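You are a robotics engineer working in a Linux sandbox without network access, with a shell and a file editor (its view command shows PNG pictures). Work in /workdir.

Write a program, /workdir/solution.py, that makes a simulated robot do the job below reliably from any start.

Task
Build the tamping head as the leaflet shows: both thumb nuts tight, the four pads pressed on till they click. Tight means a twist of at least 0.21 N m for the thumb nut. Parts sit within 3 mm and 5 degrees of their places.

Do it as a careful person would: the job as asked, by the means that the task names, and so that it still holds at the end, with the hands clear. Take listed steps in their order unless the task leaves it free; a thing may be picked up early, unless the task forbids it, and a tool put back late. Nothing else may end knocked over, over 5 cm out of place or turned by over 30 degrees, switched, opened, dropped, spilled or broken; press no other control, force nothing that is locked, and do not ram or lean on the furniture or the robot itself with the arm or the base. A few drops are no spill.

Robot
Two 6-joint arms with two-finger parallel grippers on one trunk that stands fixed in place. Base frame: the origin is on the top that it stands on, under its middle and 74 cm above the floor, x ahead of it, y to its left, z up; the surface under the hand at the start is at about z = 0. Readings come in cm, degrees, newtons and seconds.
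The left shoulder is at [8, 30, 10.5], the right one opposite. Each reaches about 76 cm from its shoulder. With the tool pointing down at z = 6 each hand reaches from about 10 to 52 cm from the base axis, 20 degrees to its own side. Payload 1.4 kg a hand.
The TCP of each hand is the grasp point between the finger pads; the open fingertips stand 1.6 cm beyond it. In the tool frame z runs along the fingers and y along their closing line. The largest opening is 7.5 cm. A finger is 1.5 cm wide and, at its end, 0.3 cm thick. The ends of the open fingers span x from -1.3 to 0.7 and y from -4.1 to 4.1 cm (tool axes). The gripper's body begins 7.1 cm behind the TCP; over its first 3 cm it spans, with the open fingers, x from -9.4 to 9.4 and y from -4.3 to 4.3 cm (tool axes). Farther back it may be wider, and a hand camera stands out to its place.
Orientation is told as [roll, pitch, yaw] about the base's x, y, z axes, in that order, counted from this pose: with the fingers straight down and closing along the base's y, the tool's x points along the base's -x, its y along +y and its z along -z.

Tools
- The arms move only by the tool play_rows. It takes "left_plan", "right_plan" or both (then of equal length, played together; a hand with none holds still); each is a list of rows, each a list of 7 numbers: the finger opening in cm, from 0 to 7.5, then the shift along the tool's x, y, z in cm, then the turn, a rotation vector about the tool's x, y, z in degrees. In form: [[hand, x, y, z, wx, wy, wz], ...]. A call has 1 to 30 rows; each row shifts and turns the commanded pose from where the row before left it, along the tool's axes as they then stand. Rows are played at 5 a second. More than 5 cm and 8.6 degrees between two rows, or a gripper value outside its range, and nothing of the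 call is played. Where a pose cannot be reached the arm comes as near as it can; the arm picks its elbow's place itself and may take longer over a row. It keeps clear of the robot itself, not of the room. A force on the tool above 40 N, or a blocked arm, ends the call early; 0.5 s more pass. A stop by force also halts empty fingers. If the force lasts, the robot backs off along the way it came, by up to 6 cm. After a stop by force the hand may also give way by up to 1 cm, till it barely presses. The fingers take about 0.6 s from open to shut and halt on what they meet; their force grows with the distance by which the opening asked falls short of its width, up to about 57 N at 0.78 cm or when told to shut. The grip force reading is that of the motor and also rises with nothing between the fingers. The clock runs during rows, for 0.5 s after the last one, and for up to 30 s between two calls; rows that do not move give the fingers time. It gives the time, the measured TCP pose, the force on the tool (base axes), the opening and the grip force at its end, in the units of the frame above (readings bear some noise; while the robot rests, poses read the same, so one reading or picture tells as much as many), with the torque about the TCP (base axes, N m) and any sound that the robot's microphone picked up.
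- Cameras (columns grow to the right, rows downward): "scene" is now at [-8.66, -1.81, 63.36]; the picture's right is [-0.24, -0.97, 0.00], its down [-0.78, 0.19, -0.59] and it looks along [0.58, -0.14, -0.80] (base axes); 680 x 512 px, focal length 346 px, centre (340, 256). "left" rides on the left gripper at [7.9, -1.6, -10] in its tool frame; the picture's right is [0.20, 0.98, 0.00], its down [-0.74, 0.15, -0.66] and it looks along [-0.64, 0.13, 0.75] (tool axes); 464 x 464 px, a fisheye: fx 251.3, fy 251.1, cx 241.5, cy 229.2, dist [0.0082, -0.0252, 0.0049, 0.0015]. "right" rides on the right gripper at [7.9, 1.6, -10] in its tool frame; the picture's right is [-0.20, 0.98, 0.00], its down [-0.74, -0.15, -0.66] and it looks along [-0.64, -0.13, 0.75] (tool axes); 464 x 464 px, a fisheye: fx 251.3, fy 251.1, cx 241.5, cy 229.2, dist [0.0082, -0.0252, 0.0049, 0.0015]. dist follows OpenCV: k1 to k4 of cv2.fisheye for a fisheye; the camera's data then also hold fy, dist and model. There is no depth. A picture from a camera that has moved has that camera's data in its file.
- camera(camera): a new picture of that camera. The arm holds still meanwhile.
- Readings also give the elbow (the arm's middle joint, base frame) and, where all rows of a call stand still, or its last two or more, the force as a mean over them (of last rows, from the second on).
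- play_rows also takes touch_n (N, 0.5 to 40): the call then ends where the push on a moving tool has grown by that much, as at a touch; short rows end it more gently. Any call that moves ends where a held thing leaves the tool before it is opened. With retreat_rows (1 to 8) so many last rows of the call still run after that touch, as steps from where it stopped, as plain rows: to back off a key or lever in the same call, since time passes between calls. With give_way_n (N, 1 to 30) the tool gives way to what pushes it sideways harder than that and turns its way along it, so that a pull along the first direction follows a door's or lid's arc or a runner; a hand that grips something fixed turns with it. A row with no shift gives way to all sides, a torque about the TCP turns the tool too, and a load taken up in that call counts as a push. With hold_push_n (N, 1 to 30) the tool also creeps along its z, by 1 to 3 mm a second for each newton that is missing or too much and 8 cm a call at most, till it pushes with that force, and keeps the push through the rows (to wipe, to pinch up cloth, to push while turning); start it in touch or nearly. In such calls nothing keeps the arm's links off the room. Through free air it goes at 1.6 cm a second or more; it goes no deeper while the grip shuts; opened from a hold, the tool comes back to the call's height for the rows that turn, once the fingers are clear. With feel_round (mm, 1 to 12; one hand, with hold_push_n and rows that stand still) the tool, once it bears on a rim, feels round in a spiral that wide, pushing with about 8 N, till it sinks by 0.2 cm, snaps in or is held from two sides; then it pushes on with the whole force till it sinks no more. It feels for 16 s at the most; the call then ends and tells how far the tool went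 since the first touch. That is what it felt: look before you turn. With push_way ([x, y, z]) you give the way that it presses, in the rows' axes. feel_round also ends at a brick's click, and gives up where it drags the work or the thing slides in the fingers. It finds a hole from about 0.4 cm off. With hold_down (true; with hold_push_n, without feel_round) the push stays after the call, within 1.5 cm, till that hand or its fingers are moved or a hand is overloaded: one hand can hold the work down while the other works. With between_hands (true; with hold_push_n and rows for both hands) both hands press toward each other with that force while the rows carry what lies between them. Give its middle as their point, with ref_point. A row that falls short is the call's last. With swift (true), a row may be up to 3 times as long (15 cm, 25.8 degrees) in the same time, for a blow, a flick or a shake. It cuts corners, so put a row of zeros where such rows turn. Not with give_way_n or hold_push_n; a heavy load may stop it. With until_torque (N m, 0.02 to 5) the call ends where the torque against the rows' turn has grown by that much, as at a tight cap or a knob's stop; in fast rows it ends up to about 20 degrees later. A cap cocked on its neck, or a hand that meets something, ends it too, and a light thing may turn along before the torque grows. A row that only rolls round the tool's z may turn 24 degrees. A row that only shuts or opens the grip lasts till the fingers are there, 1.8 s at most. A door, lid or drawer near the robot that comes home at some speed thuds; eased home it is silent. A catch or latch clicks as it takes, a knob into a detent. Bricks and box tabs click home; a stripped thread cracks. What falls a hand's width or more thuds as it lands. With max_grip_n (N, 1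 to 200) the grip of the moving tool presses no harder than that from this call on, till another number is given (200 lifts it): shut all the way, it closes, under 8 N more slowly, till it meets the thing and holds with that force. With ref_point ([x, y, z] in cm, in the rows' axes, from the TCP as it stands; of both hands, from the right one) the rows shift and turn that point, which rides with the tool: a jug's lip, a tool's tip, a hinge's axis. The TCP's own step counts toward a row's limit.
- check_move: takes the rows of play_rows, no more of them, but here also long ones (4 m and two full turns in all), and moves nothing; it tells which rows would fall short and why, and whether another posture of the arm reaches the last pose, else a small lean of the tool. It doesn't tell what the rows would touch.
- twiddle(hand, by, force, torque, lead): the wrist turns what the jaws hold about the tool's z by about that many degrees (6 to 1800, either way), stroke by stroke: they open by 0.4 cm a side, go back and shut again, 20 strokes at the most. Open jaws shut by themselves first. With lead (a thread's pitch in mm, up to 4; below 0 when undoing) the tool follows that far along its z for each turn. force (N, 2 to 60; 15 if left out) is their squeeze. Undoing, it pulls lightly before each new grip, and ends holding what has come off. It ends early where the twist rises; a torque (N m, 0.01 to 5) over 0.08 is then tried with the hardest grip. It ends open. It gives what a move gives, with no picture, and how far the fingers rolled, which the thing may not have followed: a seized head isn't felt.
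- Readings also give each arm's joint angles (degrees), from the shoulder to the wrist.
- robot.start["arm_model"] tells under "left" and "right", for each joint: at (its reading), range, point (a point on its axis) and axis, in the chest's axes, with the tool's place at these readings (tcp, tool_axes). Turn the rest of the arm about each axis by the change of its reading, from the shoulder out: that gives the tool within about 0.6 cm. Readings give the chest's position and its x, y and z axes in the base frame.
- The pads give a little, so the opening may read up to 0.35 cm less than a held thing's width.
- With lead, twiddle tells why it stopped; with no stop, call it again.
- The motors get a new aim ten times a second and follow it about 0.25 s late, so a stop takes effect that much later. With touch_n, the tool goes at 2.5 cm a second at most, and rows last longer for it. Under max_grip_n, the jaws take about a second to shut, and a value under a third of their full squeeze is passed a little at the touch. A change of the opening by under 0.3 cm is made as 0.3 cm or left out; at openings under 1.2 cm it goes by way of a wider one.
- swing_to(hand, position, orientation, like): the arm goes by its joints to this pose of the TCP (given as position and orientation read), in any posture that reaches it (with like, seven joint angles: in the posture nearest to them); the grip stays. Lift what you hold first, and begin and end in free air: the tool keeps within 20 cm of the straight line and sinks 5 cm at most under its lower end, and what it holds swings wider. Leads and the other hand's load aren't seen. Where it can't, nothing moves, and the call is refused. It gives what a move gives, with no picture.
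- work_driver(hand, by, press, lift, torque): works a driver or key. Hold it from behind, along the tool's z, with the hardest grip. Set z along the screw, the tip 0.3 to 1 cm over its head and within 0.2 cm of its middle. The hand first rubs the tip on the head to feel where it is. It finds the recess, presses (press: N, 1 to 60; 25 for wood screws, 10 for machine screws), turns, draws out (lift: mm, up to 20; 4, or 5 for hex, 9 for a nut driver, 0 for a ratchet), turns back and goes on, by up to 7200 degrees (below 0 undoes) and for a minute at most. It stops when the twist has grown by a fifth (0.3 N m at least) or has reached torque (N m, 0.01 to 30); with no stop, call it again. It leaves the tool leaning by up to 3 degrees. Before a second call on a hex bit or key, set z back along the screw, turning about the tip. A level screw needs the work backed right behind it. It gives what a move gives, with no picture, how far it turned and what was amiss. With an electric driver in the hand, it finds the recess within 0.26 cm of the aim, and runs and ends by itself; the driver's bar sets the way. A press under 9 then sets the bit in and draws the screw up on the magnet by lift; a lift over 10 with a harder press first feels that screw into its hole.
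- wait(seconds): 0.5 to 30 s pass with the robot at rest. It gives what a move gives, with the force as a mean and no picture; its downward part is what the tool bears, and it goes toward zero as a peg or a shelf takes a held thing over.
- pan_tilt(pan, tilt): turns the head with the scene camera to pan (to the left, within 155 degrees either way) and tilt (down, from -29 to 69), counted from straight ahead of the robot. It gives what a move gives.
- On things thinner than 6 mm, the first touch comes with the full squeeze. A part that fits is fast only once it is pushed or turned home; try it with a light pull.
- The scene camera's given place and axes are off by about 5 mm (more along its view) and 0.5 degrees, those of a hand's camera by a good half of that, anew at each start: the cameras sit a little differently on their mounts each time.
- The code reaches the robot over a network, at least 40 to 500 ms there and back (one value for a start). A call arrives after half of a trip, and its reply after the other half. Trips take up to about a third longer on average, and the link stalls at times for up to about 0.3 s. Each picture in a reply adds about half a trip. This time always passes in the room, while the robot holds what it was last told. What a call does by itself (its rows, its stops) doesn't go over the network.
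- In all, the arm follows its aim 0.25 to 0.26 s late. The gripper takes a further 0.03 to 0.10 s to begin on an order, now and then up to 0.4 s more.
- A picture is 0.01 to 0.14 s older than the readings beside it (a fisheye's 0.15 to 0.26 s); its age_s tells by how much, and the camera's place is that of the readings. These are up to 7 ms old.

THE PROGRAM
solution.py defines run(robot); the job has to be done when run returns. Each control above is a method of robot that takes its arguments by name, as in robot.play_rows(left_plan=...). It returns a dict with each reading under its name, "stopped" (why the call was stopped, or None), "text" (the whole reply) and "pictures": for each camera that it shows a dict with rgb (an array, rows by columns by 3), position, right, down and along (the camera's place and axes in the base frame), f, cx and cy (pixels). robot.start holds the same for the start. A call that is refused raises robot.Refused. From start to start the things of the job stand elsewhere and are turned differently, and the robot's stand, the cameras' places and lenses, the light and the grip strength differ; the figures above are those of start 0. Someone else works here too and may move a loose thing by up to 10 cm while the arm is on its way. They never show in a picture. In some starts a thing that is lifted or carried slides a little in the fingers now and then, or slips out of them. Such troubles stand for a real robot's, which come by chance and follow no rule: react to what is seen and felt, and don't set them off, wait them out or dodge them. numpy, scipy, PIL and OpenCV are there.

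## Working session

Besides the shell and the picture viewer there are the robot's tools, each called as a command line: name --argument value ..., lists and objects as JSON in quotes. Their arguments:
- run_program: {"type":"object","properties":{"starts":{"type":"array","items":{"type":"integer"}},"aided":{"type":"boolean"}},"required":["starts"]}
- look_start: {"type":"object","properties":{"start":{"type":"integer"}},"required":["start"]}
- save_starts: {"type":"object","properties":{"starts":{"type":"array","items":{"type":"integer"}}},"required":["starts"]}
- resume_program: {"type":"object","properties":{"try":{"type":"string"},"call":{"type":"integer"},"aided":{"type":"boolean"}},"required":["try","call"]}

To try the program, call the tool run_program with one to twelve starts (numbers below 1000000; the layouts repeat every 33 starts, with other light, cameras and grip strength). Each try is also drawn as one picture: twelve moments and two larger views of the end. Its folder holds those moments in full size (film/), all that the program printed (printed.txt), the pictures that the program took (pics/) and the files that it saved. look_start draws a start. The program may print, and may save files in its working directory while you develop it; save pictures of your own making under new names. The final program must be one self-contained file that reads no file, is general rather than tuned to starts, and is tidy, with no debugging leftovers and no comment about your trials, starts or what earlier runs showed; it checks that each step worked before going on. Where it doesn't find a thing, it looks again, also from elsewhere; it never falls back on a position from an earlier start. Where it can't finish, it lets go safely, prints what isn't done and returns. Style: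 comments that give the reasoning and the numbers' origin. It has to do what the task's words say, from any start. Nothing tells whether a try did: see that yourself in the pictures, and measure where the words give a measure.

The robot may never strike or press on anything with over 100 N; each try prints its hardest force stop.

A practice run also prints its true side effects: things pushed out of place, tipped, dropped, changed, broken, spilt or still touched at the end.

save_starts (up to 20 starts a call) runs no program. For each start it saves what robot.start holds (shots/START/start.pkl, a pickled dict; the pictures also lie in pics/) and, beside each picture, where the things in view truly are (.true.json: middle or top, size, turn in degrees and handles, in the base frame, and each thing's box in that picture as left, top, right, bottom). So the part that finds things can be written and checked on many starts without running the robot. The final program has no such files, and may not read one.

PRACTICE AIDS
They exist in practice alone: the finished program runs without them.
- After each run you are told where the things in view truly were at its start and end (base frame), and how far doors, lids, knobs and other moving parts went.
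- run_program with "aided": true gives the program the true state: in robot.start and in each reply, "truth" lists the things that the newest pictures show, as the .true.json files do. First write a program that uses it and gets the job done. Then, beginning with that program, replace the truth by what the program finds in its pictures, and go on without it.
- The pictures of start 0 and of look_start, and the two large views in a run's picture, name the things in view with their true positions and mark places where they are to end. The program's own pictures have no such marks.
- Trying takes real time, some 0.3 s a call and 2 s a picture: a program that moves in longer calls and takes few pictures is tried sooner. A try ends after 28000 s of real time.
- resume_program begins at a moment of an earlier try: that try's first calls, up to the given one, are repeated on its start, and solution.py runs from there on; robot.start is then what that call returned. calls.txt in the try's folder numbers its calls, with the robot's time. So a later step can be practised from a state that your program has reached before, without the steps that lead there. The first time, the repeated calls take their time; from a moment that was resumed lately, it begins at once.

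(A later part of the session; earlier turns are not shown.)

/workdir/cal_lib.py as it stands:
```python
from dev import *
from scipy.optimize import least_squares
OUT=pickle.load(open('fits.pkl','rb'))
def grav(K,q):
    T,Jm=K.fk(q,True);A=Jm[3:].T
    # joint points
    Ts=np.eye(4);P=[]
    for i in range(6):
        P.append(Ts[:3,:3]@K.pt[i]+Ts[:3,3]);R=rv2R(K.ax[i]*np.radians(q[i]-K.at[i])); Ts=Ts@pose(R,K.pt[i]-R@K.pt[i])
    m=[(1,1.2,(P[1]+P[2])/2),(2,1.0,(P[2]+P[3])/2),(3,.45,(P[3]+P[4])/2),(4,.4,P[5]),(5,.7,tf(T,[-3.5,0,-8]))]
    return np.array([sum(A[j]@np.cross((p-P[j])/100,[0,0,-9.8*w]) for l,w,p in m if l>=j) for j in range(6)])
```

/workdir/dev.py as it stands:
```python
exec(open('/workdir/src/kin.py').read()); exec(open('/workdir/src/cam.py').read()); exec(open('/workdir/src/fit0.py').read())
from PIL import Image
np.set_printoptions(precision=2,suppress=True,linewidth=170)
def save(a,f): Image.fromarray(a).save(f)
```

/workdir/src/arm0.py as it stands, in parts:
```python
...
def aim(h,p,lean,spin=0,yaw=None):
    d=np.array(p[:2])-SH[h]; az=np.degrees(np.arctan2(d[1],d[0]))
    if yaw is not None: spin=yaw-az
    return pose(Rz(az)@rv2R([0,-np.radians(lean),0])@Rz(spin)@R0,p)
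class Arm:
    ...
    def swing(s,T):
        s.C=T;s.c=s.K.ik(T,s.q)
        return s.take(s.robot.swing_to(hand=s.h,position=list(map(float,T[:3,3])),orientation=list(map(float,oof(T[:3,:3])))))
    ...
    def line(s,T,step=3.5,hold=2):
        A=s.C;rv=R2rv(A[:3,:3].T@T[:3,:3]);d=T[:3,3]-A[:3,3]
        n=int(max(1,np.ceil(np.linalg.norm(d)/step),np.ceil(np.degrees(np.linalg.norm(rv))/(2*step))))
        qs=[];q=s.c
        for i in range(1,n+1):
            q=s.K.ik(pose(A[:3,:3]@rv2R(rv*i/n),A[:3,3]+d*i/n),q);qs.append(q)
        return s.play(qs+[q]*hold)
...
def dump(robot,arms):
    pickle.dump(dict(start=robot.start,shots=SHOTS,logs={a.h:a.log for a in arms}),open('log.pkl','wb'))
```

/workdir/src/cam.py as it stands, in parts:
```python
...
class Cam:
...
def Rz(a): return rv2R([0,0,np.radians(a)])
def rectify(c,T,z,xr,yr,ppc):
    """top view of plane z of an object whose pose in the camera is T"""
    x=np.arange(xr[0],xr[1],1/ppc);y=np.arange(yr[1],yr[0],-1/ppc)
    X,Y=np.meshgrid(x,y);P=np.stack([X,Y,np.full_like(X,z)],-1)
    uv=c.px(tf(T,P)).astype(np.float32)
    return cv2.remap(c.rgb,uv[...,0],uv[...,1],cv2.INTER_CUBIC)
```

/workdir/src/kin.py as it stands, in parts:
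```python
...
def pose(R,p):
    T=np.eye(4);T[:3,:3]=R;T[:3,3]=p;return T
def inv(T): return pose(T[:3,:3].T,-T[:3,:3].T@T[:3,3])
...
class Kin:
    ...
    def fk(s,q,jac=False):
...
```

```bash
cd /workdir
cat > t.py <<'EOF'
from dev import *
for f,h in [('runs/008_start0/log.pkl','right')]+[(f'runs/006_start{s}/log.pkl',h) for s in (5,10,20,30) for h in ('left','right')]:
    D=pickle.load(open(f,'rb'));K=Kin(D['start'],h);E=[];Tq=[];Q=[]
    for c,q,r in D['logs'][h]:
        T,Jm=K.fk(q,True);Jm[:3]/=100;Tq.append(Jm.T@np.r_[r[h+'_contact_force'],r[h+'_wrist_torque']]);E.append(c-q);Q.append(q)
    E=np.array(E)[2:];Tq=np.array(Tq)[2:];o=[]
    for j in range(6):
        p=np.polyfit(E[:,j],Tq[:,j],1);o.append([p[0]*57.3,p[1],np.std(Tq[:,j]-np.polyval(p,E[:,j])),(np.median(E[E[:,j]>0,j])-np.median(E[E[:,j]<0,j]))/2,(np.median(E[E[:,j]>0,j])+np.median(E[E[:,j]<0,j]))/2])
    o=np.array(o).T;print(f[5:16],h[0],'k',o[0].round(),'t0',o[1],'sd',o[2],'d',o[3],'b',o[4])
print(r['text'])
EOF
python3 t.py
```

```text
008_start0/ r k [-26.  10. -62.  18.  -4.  -4.] t0 [-0.02  0.08 -0.57 -0.43 -0.05  0.01] sd [0.21 0.67 0.79 0.84 0.12 0.05] d [0.28 0.66 0.63 0.55 0.41 0.36] b [-0.08 -0.22  0.05 -0.01 -0.    0.06]
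006_start5/ l k [-35.  -1. -71.  27.   1.  -8.] t0 [-0.01  0.48  0.27  0.52 -0.    0.04] sd [0.23 0.9  0.92 1.03 0.12 0.12] d [0.31 0.9  0.91 0.83 0.69 0.57] b [ 0.03  0.03 -0.09 -0.07  0.    0.04]
006_start5/ r k [-35.  -3. -72.  18.   4.  -5.] t0 [-0.02  0.06 -0.08  0.02  0.    0.03] sd [0.18 0.68 0.62 0.86 0.11 0.08] d [0.27 0.92 0.96 0.77 0.62 0.6 ] b [ 0.02  0.   -0.14  0.01  0.06  0.06]
006_start10 l k [-44.   2. -78.  16.   1.  -6.] t0 [-0.01  0.15 -0.22  0.14 -0.04  0.06] sd [0.23 0.84 0.83 1.01 0.12 0.1 ] d [0.28 0.8  0.87 0.85 0.65 0.47] b [ 0.03 -0.09 -0.2   0.1  -0.04  0.01]
006_start10 r k [-29.   7. -67.   2.   7.  -4.] t0 [-0.    0.02  0.16  0.04 -0.04  0.03] sd [0.25 0.72 0.94 0.99 0.12 0.08] d [0.4  0.91 0.85 0.72 0.51 0.54] b [ 0.06 -0.18 -0.21 -0.06  0.02  0.06]
006_start20 l k [-41.  -5. -80.   6.   3.  -7.] t0 [-0.06  0.3  -0.07  0.26  0.02  0.04] sd [0.25 0.86 0.7  0.97 0.11 0.1 ] d [0.25 0.87 0.92 0.78 0.61 0.63] b [ 0.    0.05 -0.18 -0.11 -0.04 -0.02]
006_start20 r k [-46.   8. -79.  14.  10.  -4.] t0 [-0.2   0.26  0.09  0.1   0.03  0.03] sd [0.23 0.76 0.8  1.14 0.15 0.1 ] d [0.36 0.95 0.89 0.91 0.46 0.5 ] b [-0.1  -0.09 -0.12 -0.13 -0.1  -0.01]
006_start30 l k [-33.   2. -69.  15.   2.  -8.] t0 [-0.    0.37  0.17  0.48  0.01  0.04] sd [0.25 0.82 0.99 1.08 0.14 0.12] d [0.28 1.01 0.84 0.73 0.6  0.66] b [ 0.1  -0.03 -0.16  0.05 -0.03  0.02]
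006_start30 r k [-38.  -4. -71.  16.   8.  -5.] t0 [-0.06  0.   -0.01  0.03 -0.    0.03] sd [0.22 0.71 0.61 0.83 0.16 0.09] d [0.44 0.86 0.92 0.72 0.64 0.59] b [-0.02 -0.06 -0.11 -0.08 -0.04 -0.05]
time: 161.9
left_position: [21.9, 41.93, 23.85]
left_orientation: [-0.3, -29.4, 37.3]
left_contact_force: [0.8, 0.5, 0.4]
left_mean force: [0.47, 0.17, 0.66]
left_wrist_torque: [-0.07, 0.05, 0.04]
left_finger_gap: 7.5
left_gripper_force: 0.0
left_joint angles: [-37.1, -26.5, 0.0, 99.7, 77.4, 89.8, 0.2]
left_elbow: [-1.82, 24.11, 34.11]
right_position: [22.3, -41.85, 23.58]
right_orientation: [0.8, -29.4, -37.0]
right_contact_force: [0.6, 2.0, -4.4]
right_mean force: [0.53, 1.26, -3.21]
right_wrist_torque: [0.0, -0.1, -0.02]
right_finger_gap: 7.5
right_gripper_force: 0.0
right_joint angles: [-36.6, -26.3, 0.0, 100.3, 76.6, 89.5, 0.4]
right_elbow: [-1.79, -24.19, 34.2]
right joints allow a turn about the tool's z of: [130.0, -130.0]
chest position: [-0.01, -0.01, 10.5]
chest axes: [[1.0, 0.0, 0.0], [0.0, 1.0, 0.0], [0.0, 0.0, 1.0]]
head pan, tilt: [-3.2, 57.8]
```

```bash
cd /workdir; cat > t.py <<'EOF'
from dev import *
from scipy.optimize import least_squares
for f,h in [('runs/008_start0/log.pkl','right')]+[(f'runs/006_start{s}/log.pkl',h) for s in (5,20) for h in ('left','right')]:
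    D=pickle.load(open(f,'rb'));K=Kin(D['start'],h);A=[];W=[];Js=[];Es=[]
    for c,q,r in D['logs'][h][2:]:
        T,Jm=K.fk(q,True);Jm[:3]/=100;Js.append(Jm);Es.append(np.radians(c-q));W.append(np.r_[r.get(h+'_mean force',r[h+'_contact_force']),r[h+'_wrist_torque']])
    W=np.array(W)
    for name in ('pinv','damp'):
        def pred(p):
            o=[]
            for Jm,e in zip(Js,Es):
                t=-p[:6]*e
                if name=='pinv':
                    F=np.linalg.pinv(Jm[:3].T)@t;o.append(np.r_[F,np.linalg.pinv(Jm[3:].T)@(t-Jm[:3].T@F)])
                else: o.append(np.linalg.solve(Jm@Jm.T+np.diag([p[6]]*3+[p[7]]*3)**2,Jm@t))
            return np.array(o)+np.r_[p[8:11],0,0,0]
        r=least_squares(lambda p:((pred(p)-W)*[1,1,1,15,15,15]).ravel(),[80,80,80,10,10,10,.05,.05,0,0,0]);print(f[5:16],h,name,r.x,(pred(r.x)-W).std(0),W.std(0))
EOF
python3 t.py
```

```text
008_start0/ right pinv [   3.88   12.52   60.97    1.85    5.83    7.25 -192.42 -235.01    1.15    1.03    0.59] [1.83 1.4  1.65 0.06 0.08 0.03] [2.49 1.97 2.31 0.04 0.06 0.04]
008_start0/ right damp [ 1.99  8.26 12.51  4.09  6.68  4.35  0.01  1.04  0.94  0.96  0.4 ] [2.2  1.72 2.08 0.05 0.06 0.03] [2.49 1.97 2.31 0.04 0.06 0.04]
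006_start5/ left pinv [ 11.7   23.14  89.47  -3.11   4.38   8.77 -60.13 192.54  -0.55   0.73  -0.81] [1.65 2.17 2.12 0.08 0.07 0.04] [2.43 3.42 2.92 0.08 0.05 0.05]
006_start5/ left damp [ 66.97  29.93 163.61  23.28  28.94  38.22  -0.16   2.53  -0.35   0.35  -0.54] [1.73 1.96 1.78 0.04 0.04 0.03] [2.43 3.42 2.92 0.08 0.05 0.05]
006_start5/ right pinv [  13.45   19.69   71.04    3.3     0.57    7.64 -377.72  -75.14    0.33    0.16    0.18] [1.46 1.27 1.65 0.07 0.09 0.05] [2.39 2.28 2.76 0.06 0.05 0.06]
006_start5/ right damp [10.83 21.72 49.45  2.28 14.08 16.51  0.    1.82  0.27  0.16  0.15] [1.48 1.44 1.82 0.04 0.06 0.04] [2.39 2.28 2.76 0.06 0.05 0.06]
006_start20 left pinv [  12.86   21.79   78.11   14.27    2.66    8.61 -143.62 -172.46    0.09    0.17   -0.31] [1.37 1.52 1.72 0.08 0.08 0.05] [2.39 2.66 2.77 0.06 0.04 0.06]
006_start20 left damp [ 67.83  24.44 170.37  54.91  32.04  54.03   0.18   3.13   0.44  -0.32   0.16] [1.24 1.17 1.18 0.03 0.03 0.04] [2.39 2.66 2.77 0.06 0.04 0.06]
006_start20 right pinv [ 11.12  20.04  90.52  10.09  -1.13   8.39 180.15  86.2    0.04  -0.21  -0.14] [1.79 1.81 1.82 0.09 0.1  0.05] [2.79 3.23 2.78 0.07 0.05 0.04]
006_start20 right damp [ 2.92 14.2  12.81  5.03  5.2   4.32  0.    0.82 -0.08 -0.35 -0.17] [2.29 2.75 2.51 0.06 0.07 0.03] [2.79 3.23 2.78 0.07 0.05 0.04]
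```

```bash
cd /workdir; cat src/kin.py src/cam.py src/arm0.py - > solution.py <<'EOF'
def run(robot):
    a=Arm(robot,'right');a.gap=0
    a.swing(aim(a.h,[36,-40,14],0));a.q0=None
    for lean,spin,xy in ((25,0,[36,-41]),(0,60,[33,-41])):
        a.line(aim(a.h,[*xy,8],lean,spin));a.line(aim(a.h,[*xy,3],lean,spin),step=1)
        for dx,dy,z in [(0,0,2),(0,0,1),(0,0,0),(0,0,-1),(0,0,-2),(0,0,-3),(0,1,-3),(0,2,-3),(0,-1,-3),(0,-2,-3),(1,0,-3),(-1,0,-3),(0,0,-3),(0,0,-1),(0,0,1),(0,0,4)]:
            T=aim(a.h,[*xy,z],lean,spin);T[:2,3]+=[dx,dy]
            r=a.line(T,step=1,hold=4);T,Jm=a.K.fk(a.q,True);Jm[:3]/=100
            print(z,'p',a.T[:3,3],'e',a.c-a.q,'F',r['right_mean force'],'tau',Jm.T@np.r_[r['right_mean force'],r['right_wrist_torque']])
    a.line(aim(a.h,[36,-40,14],0))
    dump(robot,[a])
EOF
```

```text
(no output)
```

run_program --starts '[0]'

```text
start 0: the program crashed; ended at 21 s after 12 calls; force stops 1, the hardest at 44 N; side effects: none; picture: runs/009_start0/film.png
truly, at the start (base frame, cm): air manifold middle [32.7, -12.9, 5.0], turned -88.0 degrees; cylinder barrel middle [27.3, 13.0, 2.5], turned 71.0 degrees; piston rod middle [46.0, -6.0, 3.8], turned -93.0 degrees; cylinder barrel middle [24.7, 20.1, 2.5], turned -67.0 degrees; piston rod middle [59.8, 10.8, 3.8], turned -145.0 degrees; cylinder barrel middle [47.6, -0.9, 2.5], turned -129.0 degrees; piston rod middle [19.9, 14.7, 3.8], turned -167.0 degrees; cylinder barrel middle [54.3, 17.6, 2.5], turned -174.0 degrees; piston rod middle [47.6, 6.5, 3.8], turned -158.0 degrees; guide plate middle [19.9, -17.8, 0.6], turned -110.0 degrees; tamping pad middle [47.4, -44.7, 1.3], turned 23.0 degrees; tamping pad middle [34.1, -49.2, 1.3], turned -152.0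 degrees; tamping pad middle [47.4, -20.1, 1.3], turned -72.0 degrees; tamping pad middle [24.1, -38.0, 1.3], turned 120.0 degrees; thumb nut middle [38.9, -32.8, 0.9], turned 21.0 degrees; thumb nut middle [43.2, -12.7, 0.9], turned 131.0 degrees
truly, at the end (base frame, cm): air manifold middle [32.7, -12.9, 5.0], turned -88.0 degrees; cylinder barrel middle [27.3, 13.0, 2.5], turned 71.0 degrees; piston rod middle [46.0, -6.0, 3.8], turned -93.0 degrees; cylinder barrel middle [24.7, 20.1, 2.5], turned -67.0 degrees; piston rod middle [59.8, 10.8, 3.8], turned -145.0 degrees; cylinder barrel middle [47.6, -0.9, 2.5], turned -129.0 degrees; piston rod middle [19.9, 14.7, 3.8], turned -167.0 degrees; cylinder barrel middle [54.3, 17.6, 2.5], turned -174.0 degrees; piston rod middle [47.6, 6.5, 3.8], turned -158.0 degrees; guide plate middle [19.9, -17.8, 0.6], turned -110.0 degrees; tamping pad middle [47.4, -44.7, 1.3], turned 23.0 degrees; tamping pad middle [34.1, -49.2, 1.3], turned -152.0 degrees; tamping pad middle [47.4, -20.1, 1.3], turned -72.0 degrees; tamping pad middle [24.1, -38.0, 1.3], turned 120.0 degrees; thumb nut middle [38.9, -32.8, 0.9], turned 21.0 degrees; thumb nut middle [43.2, -12.7, 0.9], turned 131.0 degrees
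2 p [ 36.27 -41.03   2.78] e [-0.18  0.77  0.97 -1.03 -0.05  0.32] F [0.27, -0.13, 2.48] tau [ 0.01 -0.75 -0.81 -0.21  0.03 -0.04]
1 p [ 36.12 -41.     1.88] e [-0.15  0.97  1.14 -1.81 -0.08  0.26] F [-0.89, 0.34, 6.23] tau [ 0.06 -1.67 -1.34 -0.05 -0.03 -0.05]
0 p [ 36.13 -41.     1.82] e [-0.16  2.1   2.38 -4.18 -0.08  0.25] F [-2.39, 0.98, 14.38] tau [ 0.06 -3.89 -3.02 -0.09 -0.01 -0.03]
-1 p [ 36.09 -40.99   1.77] e [-0.15  3.83  2.91 -5.93 -0.07  0.26] F [-5.31, 2.13, 21.59] tau [ 0.09 -5.66 -3.91  0.27 -0.02 -0.03]
-2 p [ 36.01 -40.95   1.41] e [-0.17  5.04  3.34 -7.58 -0.08  0.24] F [-8.32, 3.12, 28.1] tau [ 0.05 -7.34 -4.66  0.53 -0.   -0.02]
-3 p [ 35.99 -40.95   1.32] e [-0.15  6.58  4.12 -9.8  -0.08  0.25] F [-11.64, 4.09, 36.61] tau [-0.03 -9.43 -5.74  0.9   0.01 -0.02]
-3 p [ 36.06 -40.72   1.31] e [ 0.67  6.24  4.42 -9.35 -0.63  1.45] F [-13.08, 1.54, 36.41] tau [-0.8  -9.34 -5.56  0.95  0.52 -0.28]
-3 p [ 36.08 -40.56   1.34] e [ 0.94  6.12  4.46 -8.72 -2.7   2.26] F [-13.06, 0.43, 36.41] tau [-1.07 -9.35 -5.72  0.8   0.83 -0.41]
!! stopped in row 3 (right hand): the force on the tool passed its limit at 44 N (the readings are from after the stop); the commanded pose is now the measured one ['stopped in row 3 (right hand): the force on the tool passed its limit at 44 N (the readings are from after the stop); the commanded pose is now the measured one']
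Traceback (most recent call last):
  File "solution.py", line 129, in run
    print(z,'p',a.T[:3,3],'e',a.c-a.q,'F',r['right_mean force'],'tau',Jm.T@np.r_[r['right_mean force'],r['right_wrist_torque']])
                                          ~^^^^^^^^^^^^^^^^^^^^
KeyError: 'right_mean force'
```

```bash
cd /workdir
cat > src/tmp.py <<'EOF'
from dev import *
import json
ims=[]
for s in (0,3,8,12,17,22,27,28):
    S=pickle.load(open(f'shots/{s}/start.pkl','rb'));c=Cam(S['pictures']['scene'])
    im=rectify(c,inv(c.T)@pose(Rz(-90),[0,0,0]),0,(-75,75),(-10,90),3.3)
    for t in json.load(open(f'shots/{s}/pics/000_scene.true.json'))['things']:
        x,y,_=t['centre'];cv2.circle(im,(int((75-y)*3.3),int((90-x)*3.3)),2,(255,0,255),-1)
        if t['name'] in ('piston holder','piston seals carton','leaflet'): print(s,t)
    ims.append(im)
save(np.vstack([np.hstack(ims[:4]),np.hstack(ims[4:])]),'v/a.png')
EOF
PYTHONPATH=. python3 src/tmp.py; grep -ho '"name": "\(leaflet\|[a-z ]*carton\)"[^}]*' shots/*/pics/*.true.json | head -5
```

```text
"name": "piston seals carton", "centre": [26.9, -46.7, 4.0], "size": [16.0, 11.0, 8.0], "yaw": -139.0, "tilt": 0, "foot_top_z": [0.0, 8.0]
"name": "piston seals carton", "centre": [26.9, -46.7, 4.0], "size": [16.0, 11.0, 8.0], "yaw": -139.0, "tilt": 0, "foot_top_z": [0.0, 8.0], "box": [-26, 47, 171, 268]
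"name": "piston seals carton", "centre": [26.9, -46.7, 4.0], "size": [16.0, 11.0, 8.0], "yaw": -139.0, "tilt": 0, "foot_top_z": [0.0, 8.0], "box": [490, 210, 553, 267]Traceback (most recent call last):
  File "/workdir/src/tmp.py", line 1, in <module>
    from dev import *
  File "/workdir/dev.py", line 1, in <module>
    exec(open('/workdir/src/kin.py').read()); exec(open('/workdir/src/cam.py').read()); exec(open('/workdir/src/fit0.py').read())
                                              ~~~~^^^^^^^^^^^^^^^^^^^^^^^^^^^^^^^^^^^^
  File "<string>", line 1, in <module>
ModuleNotFoundError: No module named 'cv2'
```

View /workdir/v/a.png

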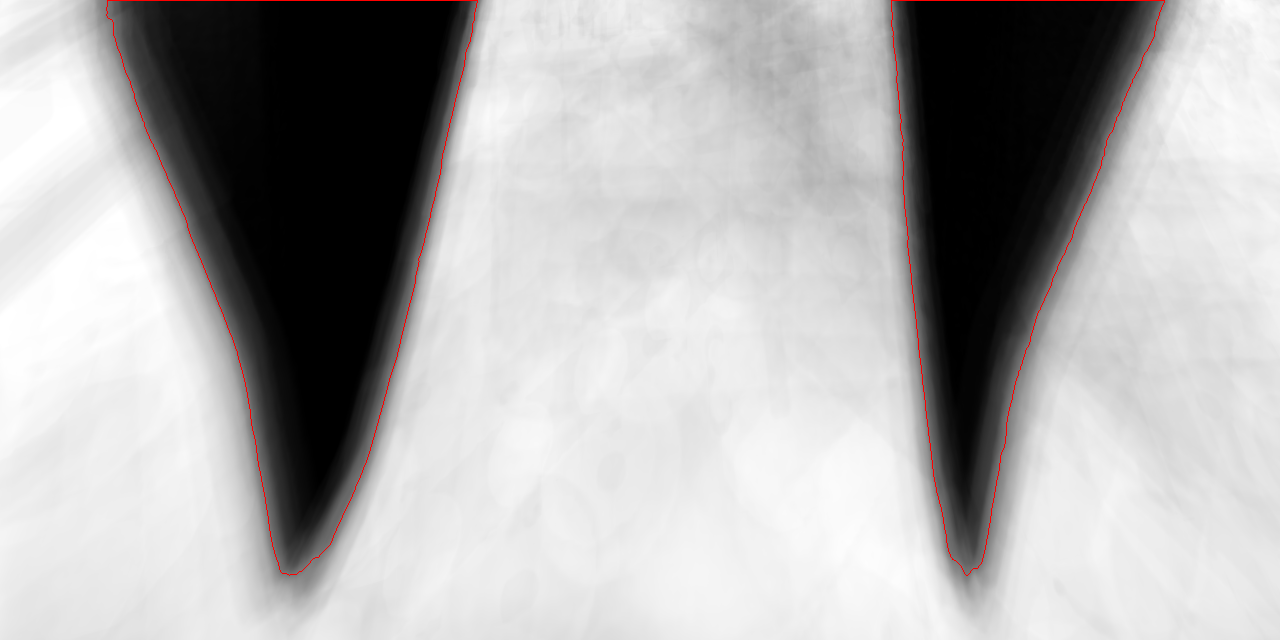

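```bash
cd /workdir; mv src/tmp.py t.py; python3 t.py
```

```text
8 {'name': 'piston seals carton', 'centre': [26.9, -46.7, 4.0], 'size': [16.0, 11.0, 8.0], 'yaw': -139.0, 'tilt': 0, 'foot_top_z': [0.0, 8.0], 'box': [490, 210, 553, 267]}
12 {'name': 'piston holder', 'centre': [41.0, 37.0, 0.8], 'size': [18.8, 4.4, 1.6], 'yaw': -90.0, 'tilt': 0, 'foot_top_z': [0.0, 1.6], 'box': [217, 183, 292, 212]}
22 {'name': 'piston holder', 'centre': [24.0, 12.7, 0.8], 'size': [18.8, 4.4, 1.6], 'yaw': -45.0, 'tilt': 0, 'foot_top_z': [0.0, 1.6], 'box': [202, 264, 289, 346]}
28 {'name': 'piston holder', 'centre': [41.0, 7.0, 0.8], 'size': [18.8, 4.4, 1.6], 'yaw': -90.0, 'tilt': 0, 'foot_top_z': [0.0, 1.6], 'box': [215, 188, 295, 220]}
```

View /workdir/v/a.png

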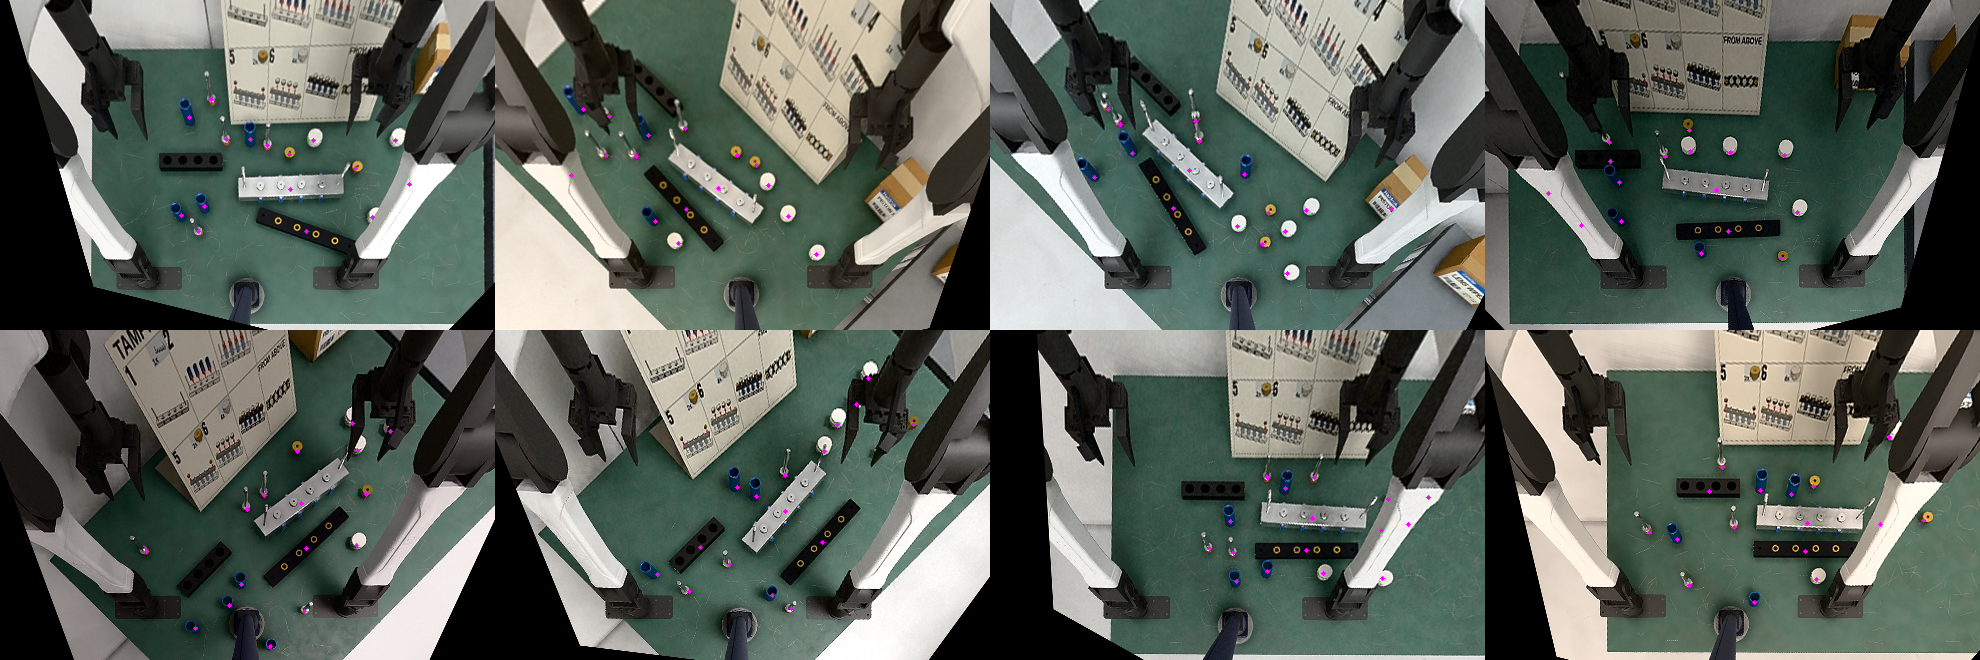

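```bash
cd /workdir
mkdir -p old; mv src/*.py old/; sed -i 's#/workdir/src/#/workdir/old/#g' dev.py; mv dev.py olddev.py; sed -i 's/from dev/from olddev/' cal_lib.py
cat > src/1_geometry.py <<'EOF'
"""Builds the tamping head as its leaflet shows.

Order: four barrels onto the manifold's spigots, four piston rods into the barrels, the guide
plate over rods and studs, two thumb nuts tight, four pads pressed on.

The scene camera finds the parts roughly. Each arm then learns the errors of its readings by
looking at the manifold, and every grasp and every joining is aimed with the hand's camera, by
fitting the known outlines of the parts to the edges in the picture.

Units: cm, degrees, newtons. A pose is a 4 x 4 matrix. A part's own frame has its origin in the
middle of its foot and z up; for the manifold and the plate, x runs along the length.
"""
import itertools

import cv2
import numpy as np
from scipy.spatial import ConvexHull
from scipy.spatial.transform import Rotation

X, Y, Z = np.eye(3)
DOWN = np.diag([-1.0, 1.0, -1.0])  # the tool's axes at orientation [0, 0, 0]


class Trouble(Exception):
    """A step did not work out."""


# ---------------------------------------------------------------------------- geometry

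def pose(turn=(0, 0, 0), place=(0, 0, 0)):
    """A pose from a rotation (a matrix, or a rotation vector in degrees) and a position."""
    turn = np.asarray(turn, float)
    result = np.eye(4)
    result[:3, :3] = turn if turn.ndim == 2 else cv2.Rodrigues(np.radians(turn))[0]
    result[:3, 3] = place
    return result


def shift(x=0.0, y=0.0, z=0.0):
    return pose(np.eye(3), (x, y, z))


def inv(frame):
    back = frame[:3, :3].T
    return pose(back, -back @ frame[:3, 3])


def carry(frame, points):
    """Points given in a frame, expressed in that frame's parent."""
    return np.asarray(points, float) @ frame[:3, :3].T + frame[:3, 3]


def to_pose(step):
    """A step is a shift and a rotation vector, six numbers."""
    return pose(step[3:], step[:3])


def to_step(frame):
    turn = Rotation.from_matrix(frame[:3, :3]).as_rotvec(degrees=True)
    return np.r_[frame[:3, 3], turn]


def turned_about(frame, turn, point):
    """The frame after a turn (base axes) about a point."""
    return pose(turn, point) @ shift(*-np.asarray(point)) @ frame


def heading(vector):
    return np.degrees(np.arctan2(vector[1], vector[0]))


def wrap(angle):
    return (angle + 180) % 360 - 180


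def length(vectors):
    return np.linalg.norm(vectors, axis=-1)


def circle(count):
    angle = np.arange(count) * 2 * np.pi / count
    return np.c_[np.cos(angle), np.sin(angle), np.zeros(count)]


def box(xs, ys, zs):
    return np.array(list(itertools.product(xs, ys, zs)), float)


def drum(radius, low, high, x=0.0):
    return np.vstack([circle(12) * radius * 1.02 + (x, 0, z) for z in (low, high)])


class Solid:
    """A convex body, for clearances and for what hides what in a picture."""

    def __init__(self, corners, planes=None):
        self.corners = np.asarray(corners, float)
        if planes is None:
            planes = np.unique(ConvexHull(self.corners).equations.round(5), axis=0)
        self.planes = planes

    def at(self, frame):
        return Solid(carry(frame, self.corners), self.planes @ inv(frame))

    def distance(self, points):
        """Negative inside; beside a corner it errs on the small side."""
        return (points @ self.planes[:, :3].T + self.planes[:, 3]).max(-1)

    def hides(self, eye, points, margin):
        """Whether the body, grown by margin, lies between the eye and each point."""
        start = self.planes[:, :3] @ eye + self.planes[:, 3] - margin
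        rate = (points - eye) @ self.planes[:, :3].T + 1e-12
        cut = -start / rate
        enter = np.where(rate < 0, cut, 0).max(1)
        leave = np.where(rate > 0, cut, 1).min(1)
        return np.maximum(enter, 0) < np.minimum(leave, 1)


def hidden(solids, eye, points, margin=0.1):
    result = np.zeros(len(points), bool)
    for solid in solids:
        result |= solid.hides(eye, points, margin)
    return result

EOF
cat > src/2_parts.py <<'EOF'

# ---------------------------------------------------------------------------- the parts

# Sizes as measured on the parts.
PORTS = (-9.0, -3.0, 3.0, 9.0)  # spigots, and the plate's bushes, along the manifold
STUDS = (-13.8, 13.8)
DECK = 2.4  # the manifold's top face
SPIGOT_TOP = 3.05
STUD_TOP = 9.9
BARREL_TOP = DECK + 5.0
ROD_TOP = SPIGOT_TOP + 7.6
PLATE_TOP = BARREL_TOP + 1.2

# Colour weights on the balanced picture. Each is high on the inside of an edge, and scaled so
# that a clear edge drops by 2 or more.
LIGHT = np.array([1, 0, 0]) / 25  # metal and white; the mat has little red
DARK = np.array([0, -1, 0]) / 15
BLUE = np.array([-0.6, -0.4, 1]) / 11
BRASS = np.array([0.6, 0.4, -1]) / 14
ORANGE = np.array([1, -0.6, -0.4]) / 14

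# An outline is a table of edge samples: point, tangent, outward direction, colour weight.


def straight(start, end, outward, colour, spacing=0.3):
    start, end = np.array(start, float), np.array(end, float)
    count = max(2, int(length(end - start) / spacing))
    points = start + np.outer((np.arange(count) + 0.5) / count, end - start)
    rest = np.r_[(end - start) / length(end - start), outward, colour]
    return np.c_[points, np.tile(rest, (count, 1))]


def ring(radius, z, colour, x=0.0, count=32):
    out = circle(count)
    return np.c_[out * radius + (x, 0, z), np.cross(Z, out), out, np.tile(colour, (count, 1))]


def facing(edges, eye):
    return ((eye - edges[:, :3]) * edges[:, 6:9]).sum(1) > 0


def flanks(radius, low, high, colour, eye, x=0.0, spacing=0.25):
    """The two sides of an upright cylinder as the eye sees them."""
    towards = (eye - (x, 0, 0)) * (1, 1, 0)
    share = min(radius / max(length(towards), 1e-6), 1.0)
    towards /= max(length(towards), 1e-6)
    sides = [towards * share + sign * np.sqrt(1 - share ** 2) * np.cross(Z, towards) for sign in (1, -1)]
    return np.vstack([straight(out * radius + (x, 0, low), out * radius + (x, 0, high), out, colour, spacing)
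                      for out in sides])


def silhouette(radius, low, high, colour, eye):
    top, foot = ring(radius, high, colour), ring(radius, low, colour)
    if eye[2] < low:
        top, foot = foot, top
    return np.vstack([top[~facing(top, eye)], foot[facing(foot, eye)], flanks(radius, low, high, colour, eye)])


def rectangle(half_x, half_y, z, colour):
    return np.vstack(
        [straight((-half_x, s * half_y, z), (half_x, s * half_y, z), s * Y, colour, 0.4) for s in (1, -1)]
        + [straight((s * half_x, -half_y, z), (s * half_x, half_y, z), s * X, colour, 0.25) for s in (1, -1)])


def manifold_outline(eye):
    holes = [ring(0.2, SPIGOT_TOP, -LIGHT, x, 10) for x in PORTS]
    tips = [ring(0.33, STUD_TOP, LIGHT, x, 12) for x in STUDS]
    return np.vstack([rectangle(15.5, 2.83, DECK, LIGHT)] + holes + tips)


def barrel_outline(eye):
    return silhouette(1.6, 0.05, 4.95, BLUE, eye)


def rod_outline(eye):
    seal = np.vstack([ring(1.2, 0.45, ORANGE), ring(1.2, 0.95, ORANGE) * np.r_[[1] * 9, [-1] * 3]])
    piston = ring(1.15, 1.4, LIGHT)
    shank = Solid(drum(0.5, 1.4, 7.6))
    return np.vstack([seal[facing(seal, eye)], piston[~shank.hides(eye, piston[:, :3], 0.05)],
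                      ring(0.45, 7.5, LIGHT, count=20)])


def plate_outline(eye):
    top, foot = rectangle(15.5, 2.2, 1.2, DARK), rectangle(15.5, 2.2, 0.0, DARK)
    bushes = [ring(radius, 1.2, sign * LIGHT, x, 20) for x in PORTS for radius, sign in ((1.0, 1), (0.65, -1))]
    return np.vstack([top[~facing(top, eye)], foot[facing(foot, eye)]] + bushes)


def nut_outline(eye):
    foot = ring(1.48, 0.55, BRASS)
    return np.vstack([ring(1.48, 1.7, LIGHT, count=40), ring(0.38, 1.7, -LIGHT, count=16), foot[facing(foot, eye)]])


def pad_outline(eye):
    top = ring(2.08, 2.5, LIGHT)
    return np.vstack([silhouette(2.08, 1.0, 2.5, LIGHT, eye), top[facing(top, eye)]])


class Kind:
    def __init__(self, name, outline, bodies, width=None, height=None):
        self.name, self.outline, self.width, self.height = name, outline, width, height
        self.solids = [Solid(corners) for corners in bodies]


MANIFOLD = Kind('manifold', manifold_outline,
                [box((-15.5, 15.5), (-2.8, 2.8), (0, DECK)), box((-9.7, 9.7), (-3.4, 3.4), (0, 1.7))]
                + [drum(0.4, DECK, STUD_TOP, x) for x in STUDS])
BARREL = Kind('barrel', barrel_outline, [drum(1.6, 0, 5.0)], 3.2, 5.0)
ROD = Kind('piston rod', rod_outline, [drum(1.2, 0, 1.4), drum(0.5, 1.4, 7.6)], 1.0, 7.6)
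PLATE = Kind('guide plate', plate_outline, [box((-15.5, 15.5), (-2.2, 2.2), (0, 1.2))], 4.4, 1.2)
NUT = Kind('thumb nut', nut_outline, [drum(1.5, 0.55, 1.7), drum(0.8, 0, 0.55)], 3.0, 1.7)
PAD = Kind('pad', pad_outline, [drum(2.1, 1.0, 2.5), drum(1.2, 0, 1.0)], 4.2, 2.5)


class Thing:
    def __init__(self, kind, frame):
        self.kind, self.frame = kind, frame

    @property
    def place(self):
        return self.frame[:3, 3]

    def solids(self, parent=np.eye(4)):
        return [solid.at(parent @ self.frame) for solid in self.kind.solids]

EOF
cat > src/3_sight.py <<'EOF'

# ---------------------------------------------------------------------------- pictures

MAT = np.array([68, 95, 85], np.float32)  # the mat's colour under a light in which white is neutral
EDGE_NOISE = 0.9  # px; well above the scatter, as neighbouring samples share their errors


class View:
    """A picture with its lens, its colours balanced on the green mat."""

    def __init__(self, picture):
        axes = np.c_[picture['right'], picture['down'], picture['along']]
        self.frame = pose(Rotation.from_matrix(axes).as_matrix(), picture['position'])
        self.focal = np.array([picture['f'], picture.get('fy', picture['f'])])
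        self.centre = np.array([picture['cx'], picture['cy']]) - 0.5
        self.fisheye = picture.get('dist')
        self.blockers = []  # solids in the base frame that may stand in the way
        image = np.asarray(picture['rgb'], np.float32)
        red, green, blue = cv2.split(cv2.blur(image, (5, 5)) + 1)
        mat = (green > 1.2 * red) & (green > 0.92 * blue) & (green > 25)
        self.image = image * (MAT / np.median(image[mat], 0)) if mat.sum() > 500 else image

    def bend(self, angle):
        square, k = angle ** 2, self.fisheye
        return 1 + square * (k[0] + square * (k[1] + square * (k[2] + square * k[3])))

    def pixels(self, points):
        """Pixels of points in the base frame."""
        local = carry(inv(self.frame), points)
        if self.fisheye is None:
            return local[..., :2] / np.maximum(local[..., 2:], 1e-3) * self.focal + self.centre
        off = length(local[..., :2]) + 1e-9
        angle = np.arctan2(off, local[..., 2])
        scale = angle * self.bend(np.minimum(angle, 1.3)) / off
        return local[..., :2] * scale[..., None] * self.focal + self.centre

    def on_level(self, pixels, z):
        """Where the rays of these pixels meet the height z (far away if they never do)."""
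        flat = (np.asarray(pixels, float) - self.centre) / self.focal
        forward = np.ones(flat.shape[:-1])
        if self.fisheye is not None:
            angle = off = length(flat) + 1e-9
            for _ in range(6):
                angle = off / self.bend(angle)
            flat, forward = flat * (np.sin(angle) / off)[..., None], np.cos(angle)
        ray = np.concatenate([flat, forward[..., None]], -1) @ self.frame[:3, :3].T
        return self.eye + ray * (z - self.eye[2]) / np.minimum(ray[..., 2:], -1e-3)

    @property
    def eye(self):
        return self.frame[:3, 3]

    def shows(self, points, border=4):
        pixels = self.pixels(points)
        inside = ((pixels > border) & (pixels < np.array(self.image.shape[1::-1]) - border)).all(-1)
        if self.fisheye is not None:  # the lens's image circle ends 62 degrees off its axis
            inside &= length(pixels - self.centre) < 268 - border
        return inside & ~hidden(self.blockers, self.eye, points)

    def colours(self, pixels):
        """Colours at an array of pixels (two or more leading axes); NaN outside the picture."""
        grid = np.asarray(pixels, np.float32).reshape(-1, pixels.shape[-2], 2)
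        found = cv2.remap(self.image, grid[..., 0], grid[..., 1], cv2.INTER_LINEAR, borderValue=[np.nan] * 4)
        return found.reshape(pixels.shape[:-1] + (3,))

    def drawn(self, frame, outline):
        """The visible samples of an outline, their pixels and their outward normals in the picture."""
        edges = outline(carry(inv(frame), self.eye))
        edges = edges[self.shows(carry(frame, edges[:, :3]))]
        pixels = self.pixels(carry(frame, edges[:, :3]))
        along = self.pixels(carry(frame, edges[:, :3] + 0.01 * edges[:, 3:6])) - pixels
        out = self.pixels(carry(frame, edges[:, :3] + 0.01 * edges[:, 6:9])) - pixels
        normals = along[:, ::-1] * (1, -1) / (length(along)[:, None] + 1e-12)
        return edges, pixels, normals * np.sign((normals * out).sum(1))[:, None]

    def rates(self, frame, points):
        """How the pixels of points move with a step of their frame: points x 2 x 6."""
        pixels = self.pixels(carry(frame, points))
        return np.stack([(self.pixels(carry(frame @ to_pose(step), points)) - pixels) / 1e-3
                         for step in np.eye(6) * 1e-3], -1)

    def edges_near(self, pixels, normals, colours, reach):
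        """For each sample the edge of its colour within reach: its pixel and its strength."""
        steps = np.arange(-reach - 1.5, reach + 1.51, 0.5)
        across = pixels[:, None] + steps[:, None] * normals[:, None]
        aside = (normals[:, ::-1] * (0.8, -0.8))[:, None]
        profile = sum(self.colours(across + k * aside) for k in (-1, 0, 1)) / 3
        change = np.nan_to_num(profile[:, :-4] - profile[:, 4:])
        drop = (change * colours[:, None]).sum(-1)
        steps, each = steps[2:-2], np.arange(len(pixels))
        peaks = drop[:, 1:-1] * (drop[:, 1:-1] >= drop[:, :-2]) * (drop[:, 1:-1] > drop[:, 2:])
        best = np.argmax(peaks * np.exp(-0.5 * (steps[1:-1] / reach) ** 2), 1) + 1
        before, top, after = (drop[each, best + k] for k in (-1, 0, 1))
        offset = steps[best] + np.clip(0.25 * (before - after) / np.minimum(before - 2 * top + after, -1e-6), -0.5, 0.5)
        return pixels + offset[:, None] * normals, peaks[each, best - 1]

    def search(self, frame, outline, spans):
        """The pose, within spans (one per part of a step) of frame, whose outline meets the most edges."""
        edges, pixels, normals = self.drawn(frame, outline)
        if len(edges) < 8:
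            return frame
        keep = np.linspace(0, len(edges) - 1, min(len(edges), 120)).astype(int)
        edges, pixels, normals = edges[keep], pixels[keep], normals[keep]
        rates = self.rates(frame, edges[:, :3])
        widths = np.asarray(spans) * np.sqrt((rates ** 2).sum(1).mean(0))
        gauge = 1.5  # px between tries, widened till there are few enough of them
        while np.prod(2 * np.ceil(widths / gauge) + 1) > 12000:
            gauge *= 1.15
        axes = [np.linspace(-span, span, 2 * int(np.ceil(width / gauge)) + 1) for span, width in zip(spans, widths)]
        steps = np.stack(np.meshgrid(*axes), -1).reshape(-1, 6)
        moved = pixels + np.einsum('npk,sk->snp', rates, steps)
        change = self.colours(moved - gauge * normals) - self.colours(moved + gauge * normals)
        score = np.clip(np.nan_to_num((change * edges[:, 9:]).sum(-1)), -1, 2.5).mean(1)
        score -= 0.08 * ((steps / np.maximum(spans, 1e-6)) ** 2).sum(1)
        return frame @ to_pose(steps[score.argmax()])

    def fit(self, expected, outline, spread, start=None, reaches=(4, 3, 2, 2)):
        """Fits an outline to the picture's edges. spread (six deviations, or their covariance) says
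        how far the pose may lie from expected, as a step in its own frame."""
        spread = np.asarray(spread, float)
        prior = np.diag(1 / spread ** 2) if spread.ndim == 1 else np.linalg.inv(spread)
        frame = expected if start is None else start
        for reach in reaches:
            edges, pixels, normals = self.drawn(frame, outline)
            if len(edges) < 8:
                return Fit(expected, np.linalg.inv(prior), 0, 0.0)
            found, strength = self.edges_near(pixels, normals, edges[:, 9:], reach)
            rates = np.einsum('npk,np->nk', self.rates(frame, edges[:, :3]), normals)
            for power in (1, 1, 2, 2):
                miss = ((found - self.pixels(carry(frame, edges[:, :3]))) * normals).sum(1)
                weight = np.clip(strength - 0.7, 0, 1) / (1 + (miss / (0.35 * reach)) ** 2) ** power / EDGE_NOISE ** 2
                knowledge = prior + rates.T @ (rates * weight[:, None])
                pull = rates.T @ (weight * miss) - prior @ to_step(inv(expected) @ frame)
                frame = frame @ to_pose(np.linalg.solve(knowledge, pull))
        met = (strength > 1) & (abs(miss) < 1)
        return Fit(frame, np.linalg.inv(knowledge), met.sum(), met.mean())


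class Fit:
    """A fitted pose, its covariance, and how many (and what share) of the samples met an edge."""

    def __init__(self, frame, covariance, count, share):
        self.frame, self.covariance, self.count, self.share = frame, covariance, count, share

    def good(self, share=0.5, count=15):
        return self.share >= share and self.count >= count

EOF
cat > dev.py <<'EOF'
import glob,pickle,json,time
for _f in sorted(glob.glob('/workdir/src/[0-9]*.py')): exec(compile(open(_f).read(),_f,'exec'))
from PIL import Image
np.set_printoptions(precision=2,suppress=True,linewidth=170)
def save(a,f): Image.fromarray(np.clip(a,0,255).astype(np.uint8)).save(f)
def crop(v,items,size=300,span=None,dots=True):
    """items: list of (frame,outline); zoomed crop with the samples drawn"""
    D=[v.drawn(f,o) for f,o in items];P=np.vstack([d[1] for d in D])
    if not len(P): return np.zeros((size,size,3),np.uint8)
    c=(P.min(0)+P.max(0))/2;span=span or (P.max(0)-P.min(0)).max()*1.25+8;k=size/span
    A=np.array([[k,0,size/2-k*c[0]],[0,k,size/2-k*c[1]]]);im=np.clip(cv2.warpAffine(v.image,A,(size,size),flags=cv2.INTER_CUBIC),0,255).astype(np.uint8)
    for e,p,n in D:
        if not len(e) or not dots: continue
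        f,st=v.edges_near(p,n,e[:,9:],2);ok=(st>1)&(abs(((f-p)*n).sum(1))<1)
        for q,o in zip(p,ok): cv2.circle(im,tuple(np.int32((q@A[:,:2].T+A[:,2])*16)),16,(0,255,0) if o else (255,0,0),-1,cv2.LINE_AA,4)
    return im
def sheet(ims,cols,f='v/a.png'):
    ims=list(ims)+[ims[0]*0]*(-len(ims)%cols);save(np.vstack([np.hstack(ims[i:i+cols]) for i in range(0,len(ims),cols)]),f)
KN={'cylinder barrel':BARREL,'piston rod':ROD,'tamping pad':PAD,'thumb nut':NUT,'guide plate':PLATE,'air manifold':MANIFOLD}
EOF
cat > t.py <<'EOF'
from dev import *
D=pickle.load(open('runs/008_start0/log.pkl','rb'));S=D['shots'];ims=[]
for i,name,xy in ((11,'cylinder barrel',(47.6,-.9)),(11,'piston rod',(46,-6)),(10,'piston rod',(46,-6)),(11,'piston rod',(47.6,6.5)),(9,'thumb nut',(38.9,-32.8)),(10,'thumb nut',(43.2,-12.7)),(8,'tamping pad',(47.4,-20.1)),(9,'tamping pad',(47.4,-44.7))):
    v=View(S[i]['pic']);K=KN[name];T=v.search(shift(*xy,0),K.outline,[2.5,2.5,0,0,0,0])
    f=v.fit(T,K.outline,[1,1,.5,2,2,.1],reaches=(5,4,3,2,2));print(name,to_step(f.frame),f.count,f.share);ims.append(crop(v,[(f.frame,K.outline)],440))
sheet(ims,4)
EOF
python3 t.py
```

```text
cylinder barrel [48.15 -0.74  0.39 -1.41 -0.88  0.  ] 70 1.0
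piston rod [46.72 -6.    0.85 -0.8  -5.67 -0.  ] 45 0.5921052631578947
piston rod [46.56 -6.12  0.72  0.82 -4.94  0.  ] 50 0.6493506493506493
piston rod [47.46  6.59  0.6   1.85 -2.34 -0.  ] 61 0.8026315789473685
thumb nut [ 38.82 -33.58   0.53  -3.39  -1.38  -0.  ] 57 0.8142857142857143
thumb nut [ 44.28 -12.99   0.47  -1.01  -2.71  -0.  ] 67 0.9571428571428572
tamping pad [ 47.55 -20.42   0.47  -1.32  -2.52  -0.  ] 45 0.7758620689655172
tamping pad [ 47.45 -44.53   0.03   0.03  -0.1   -0.  ] 19 0.3220338983050847
```

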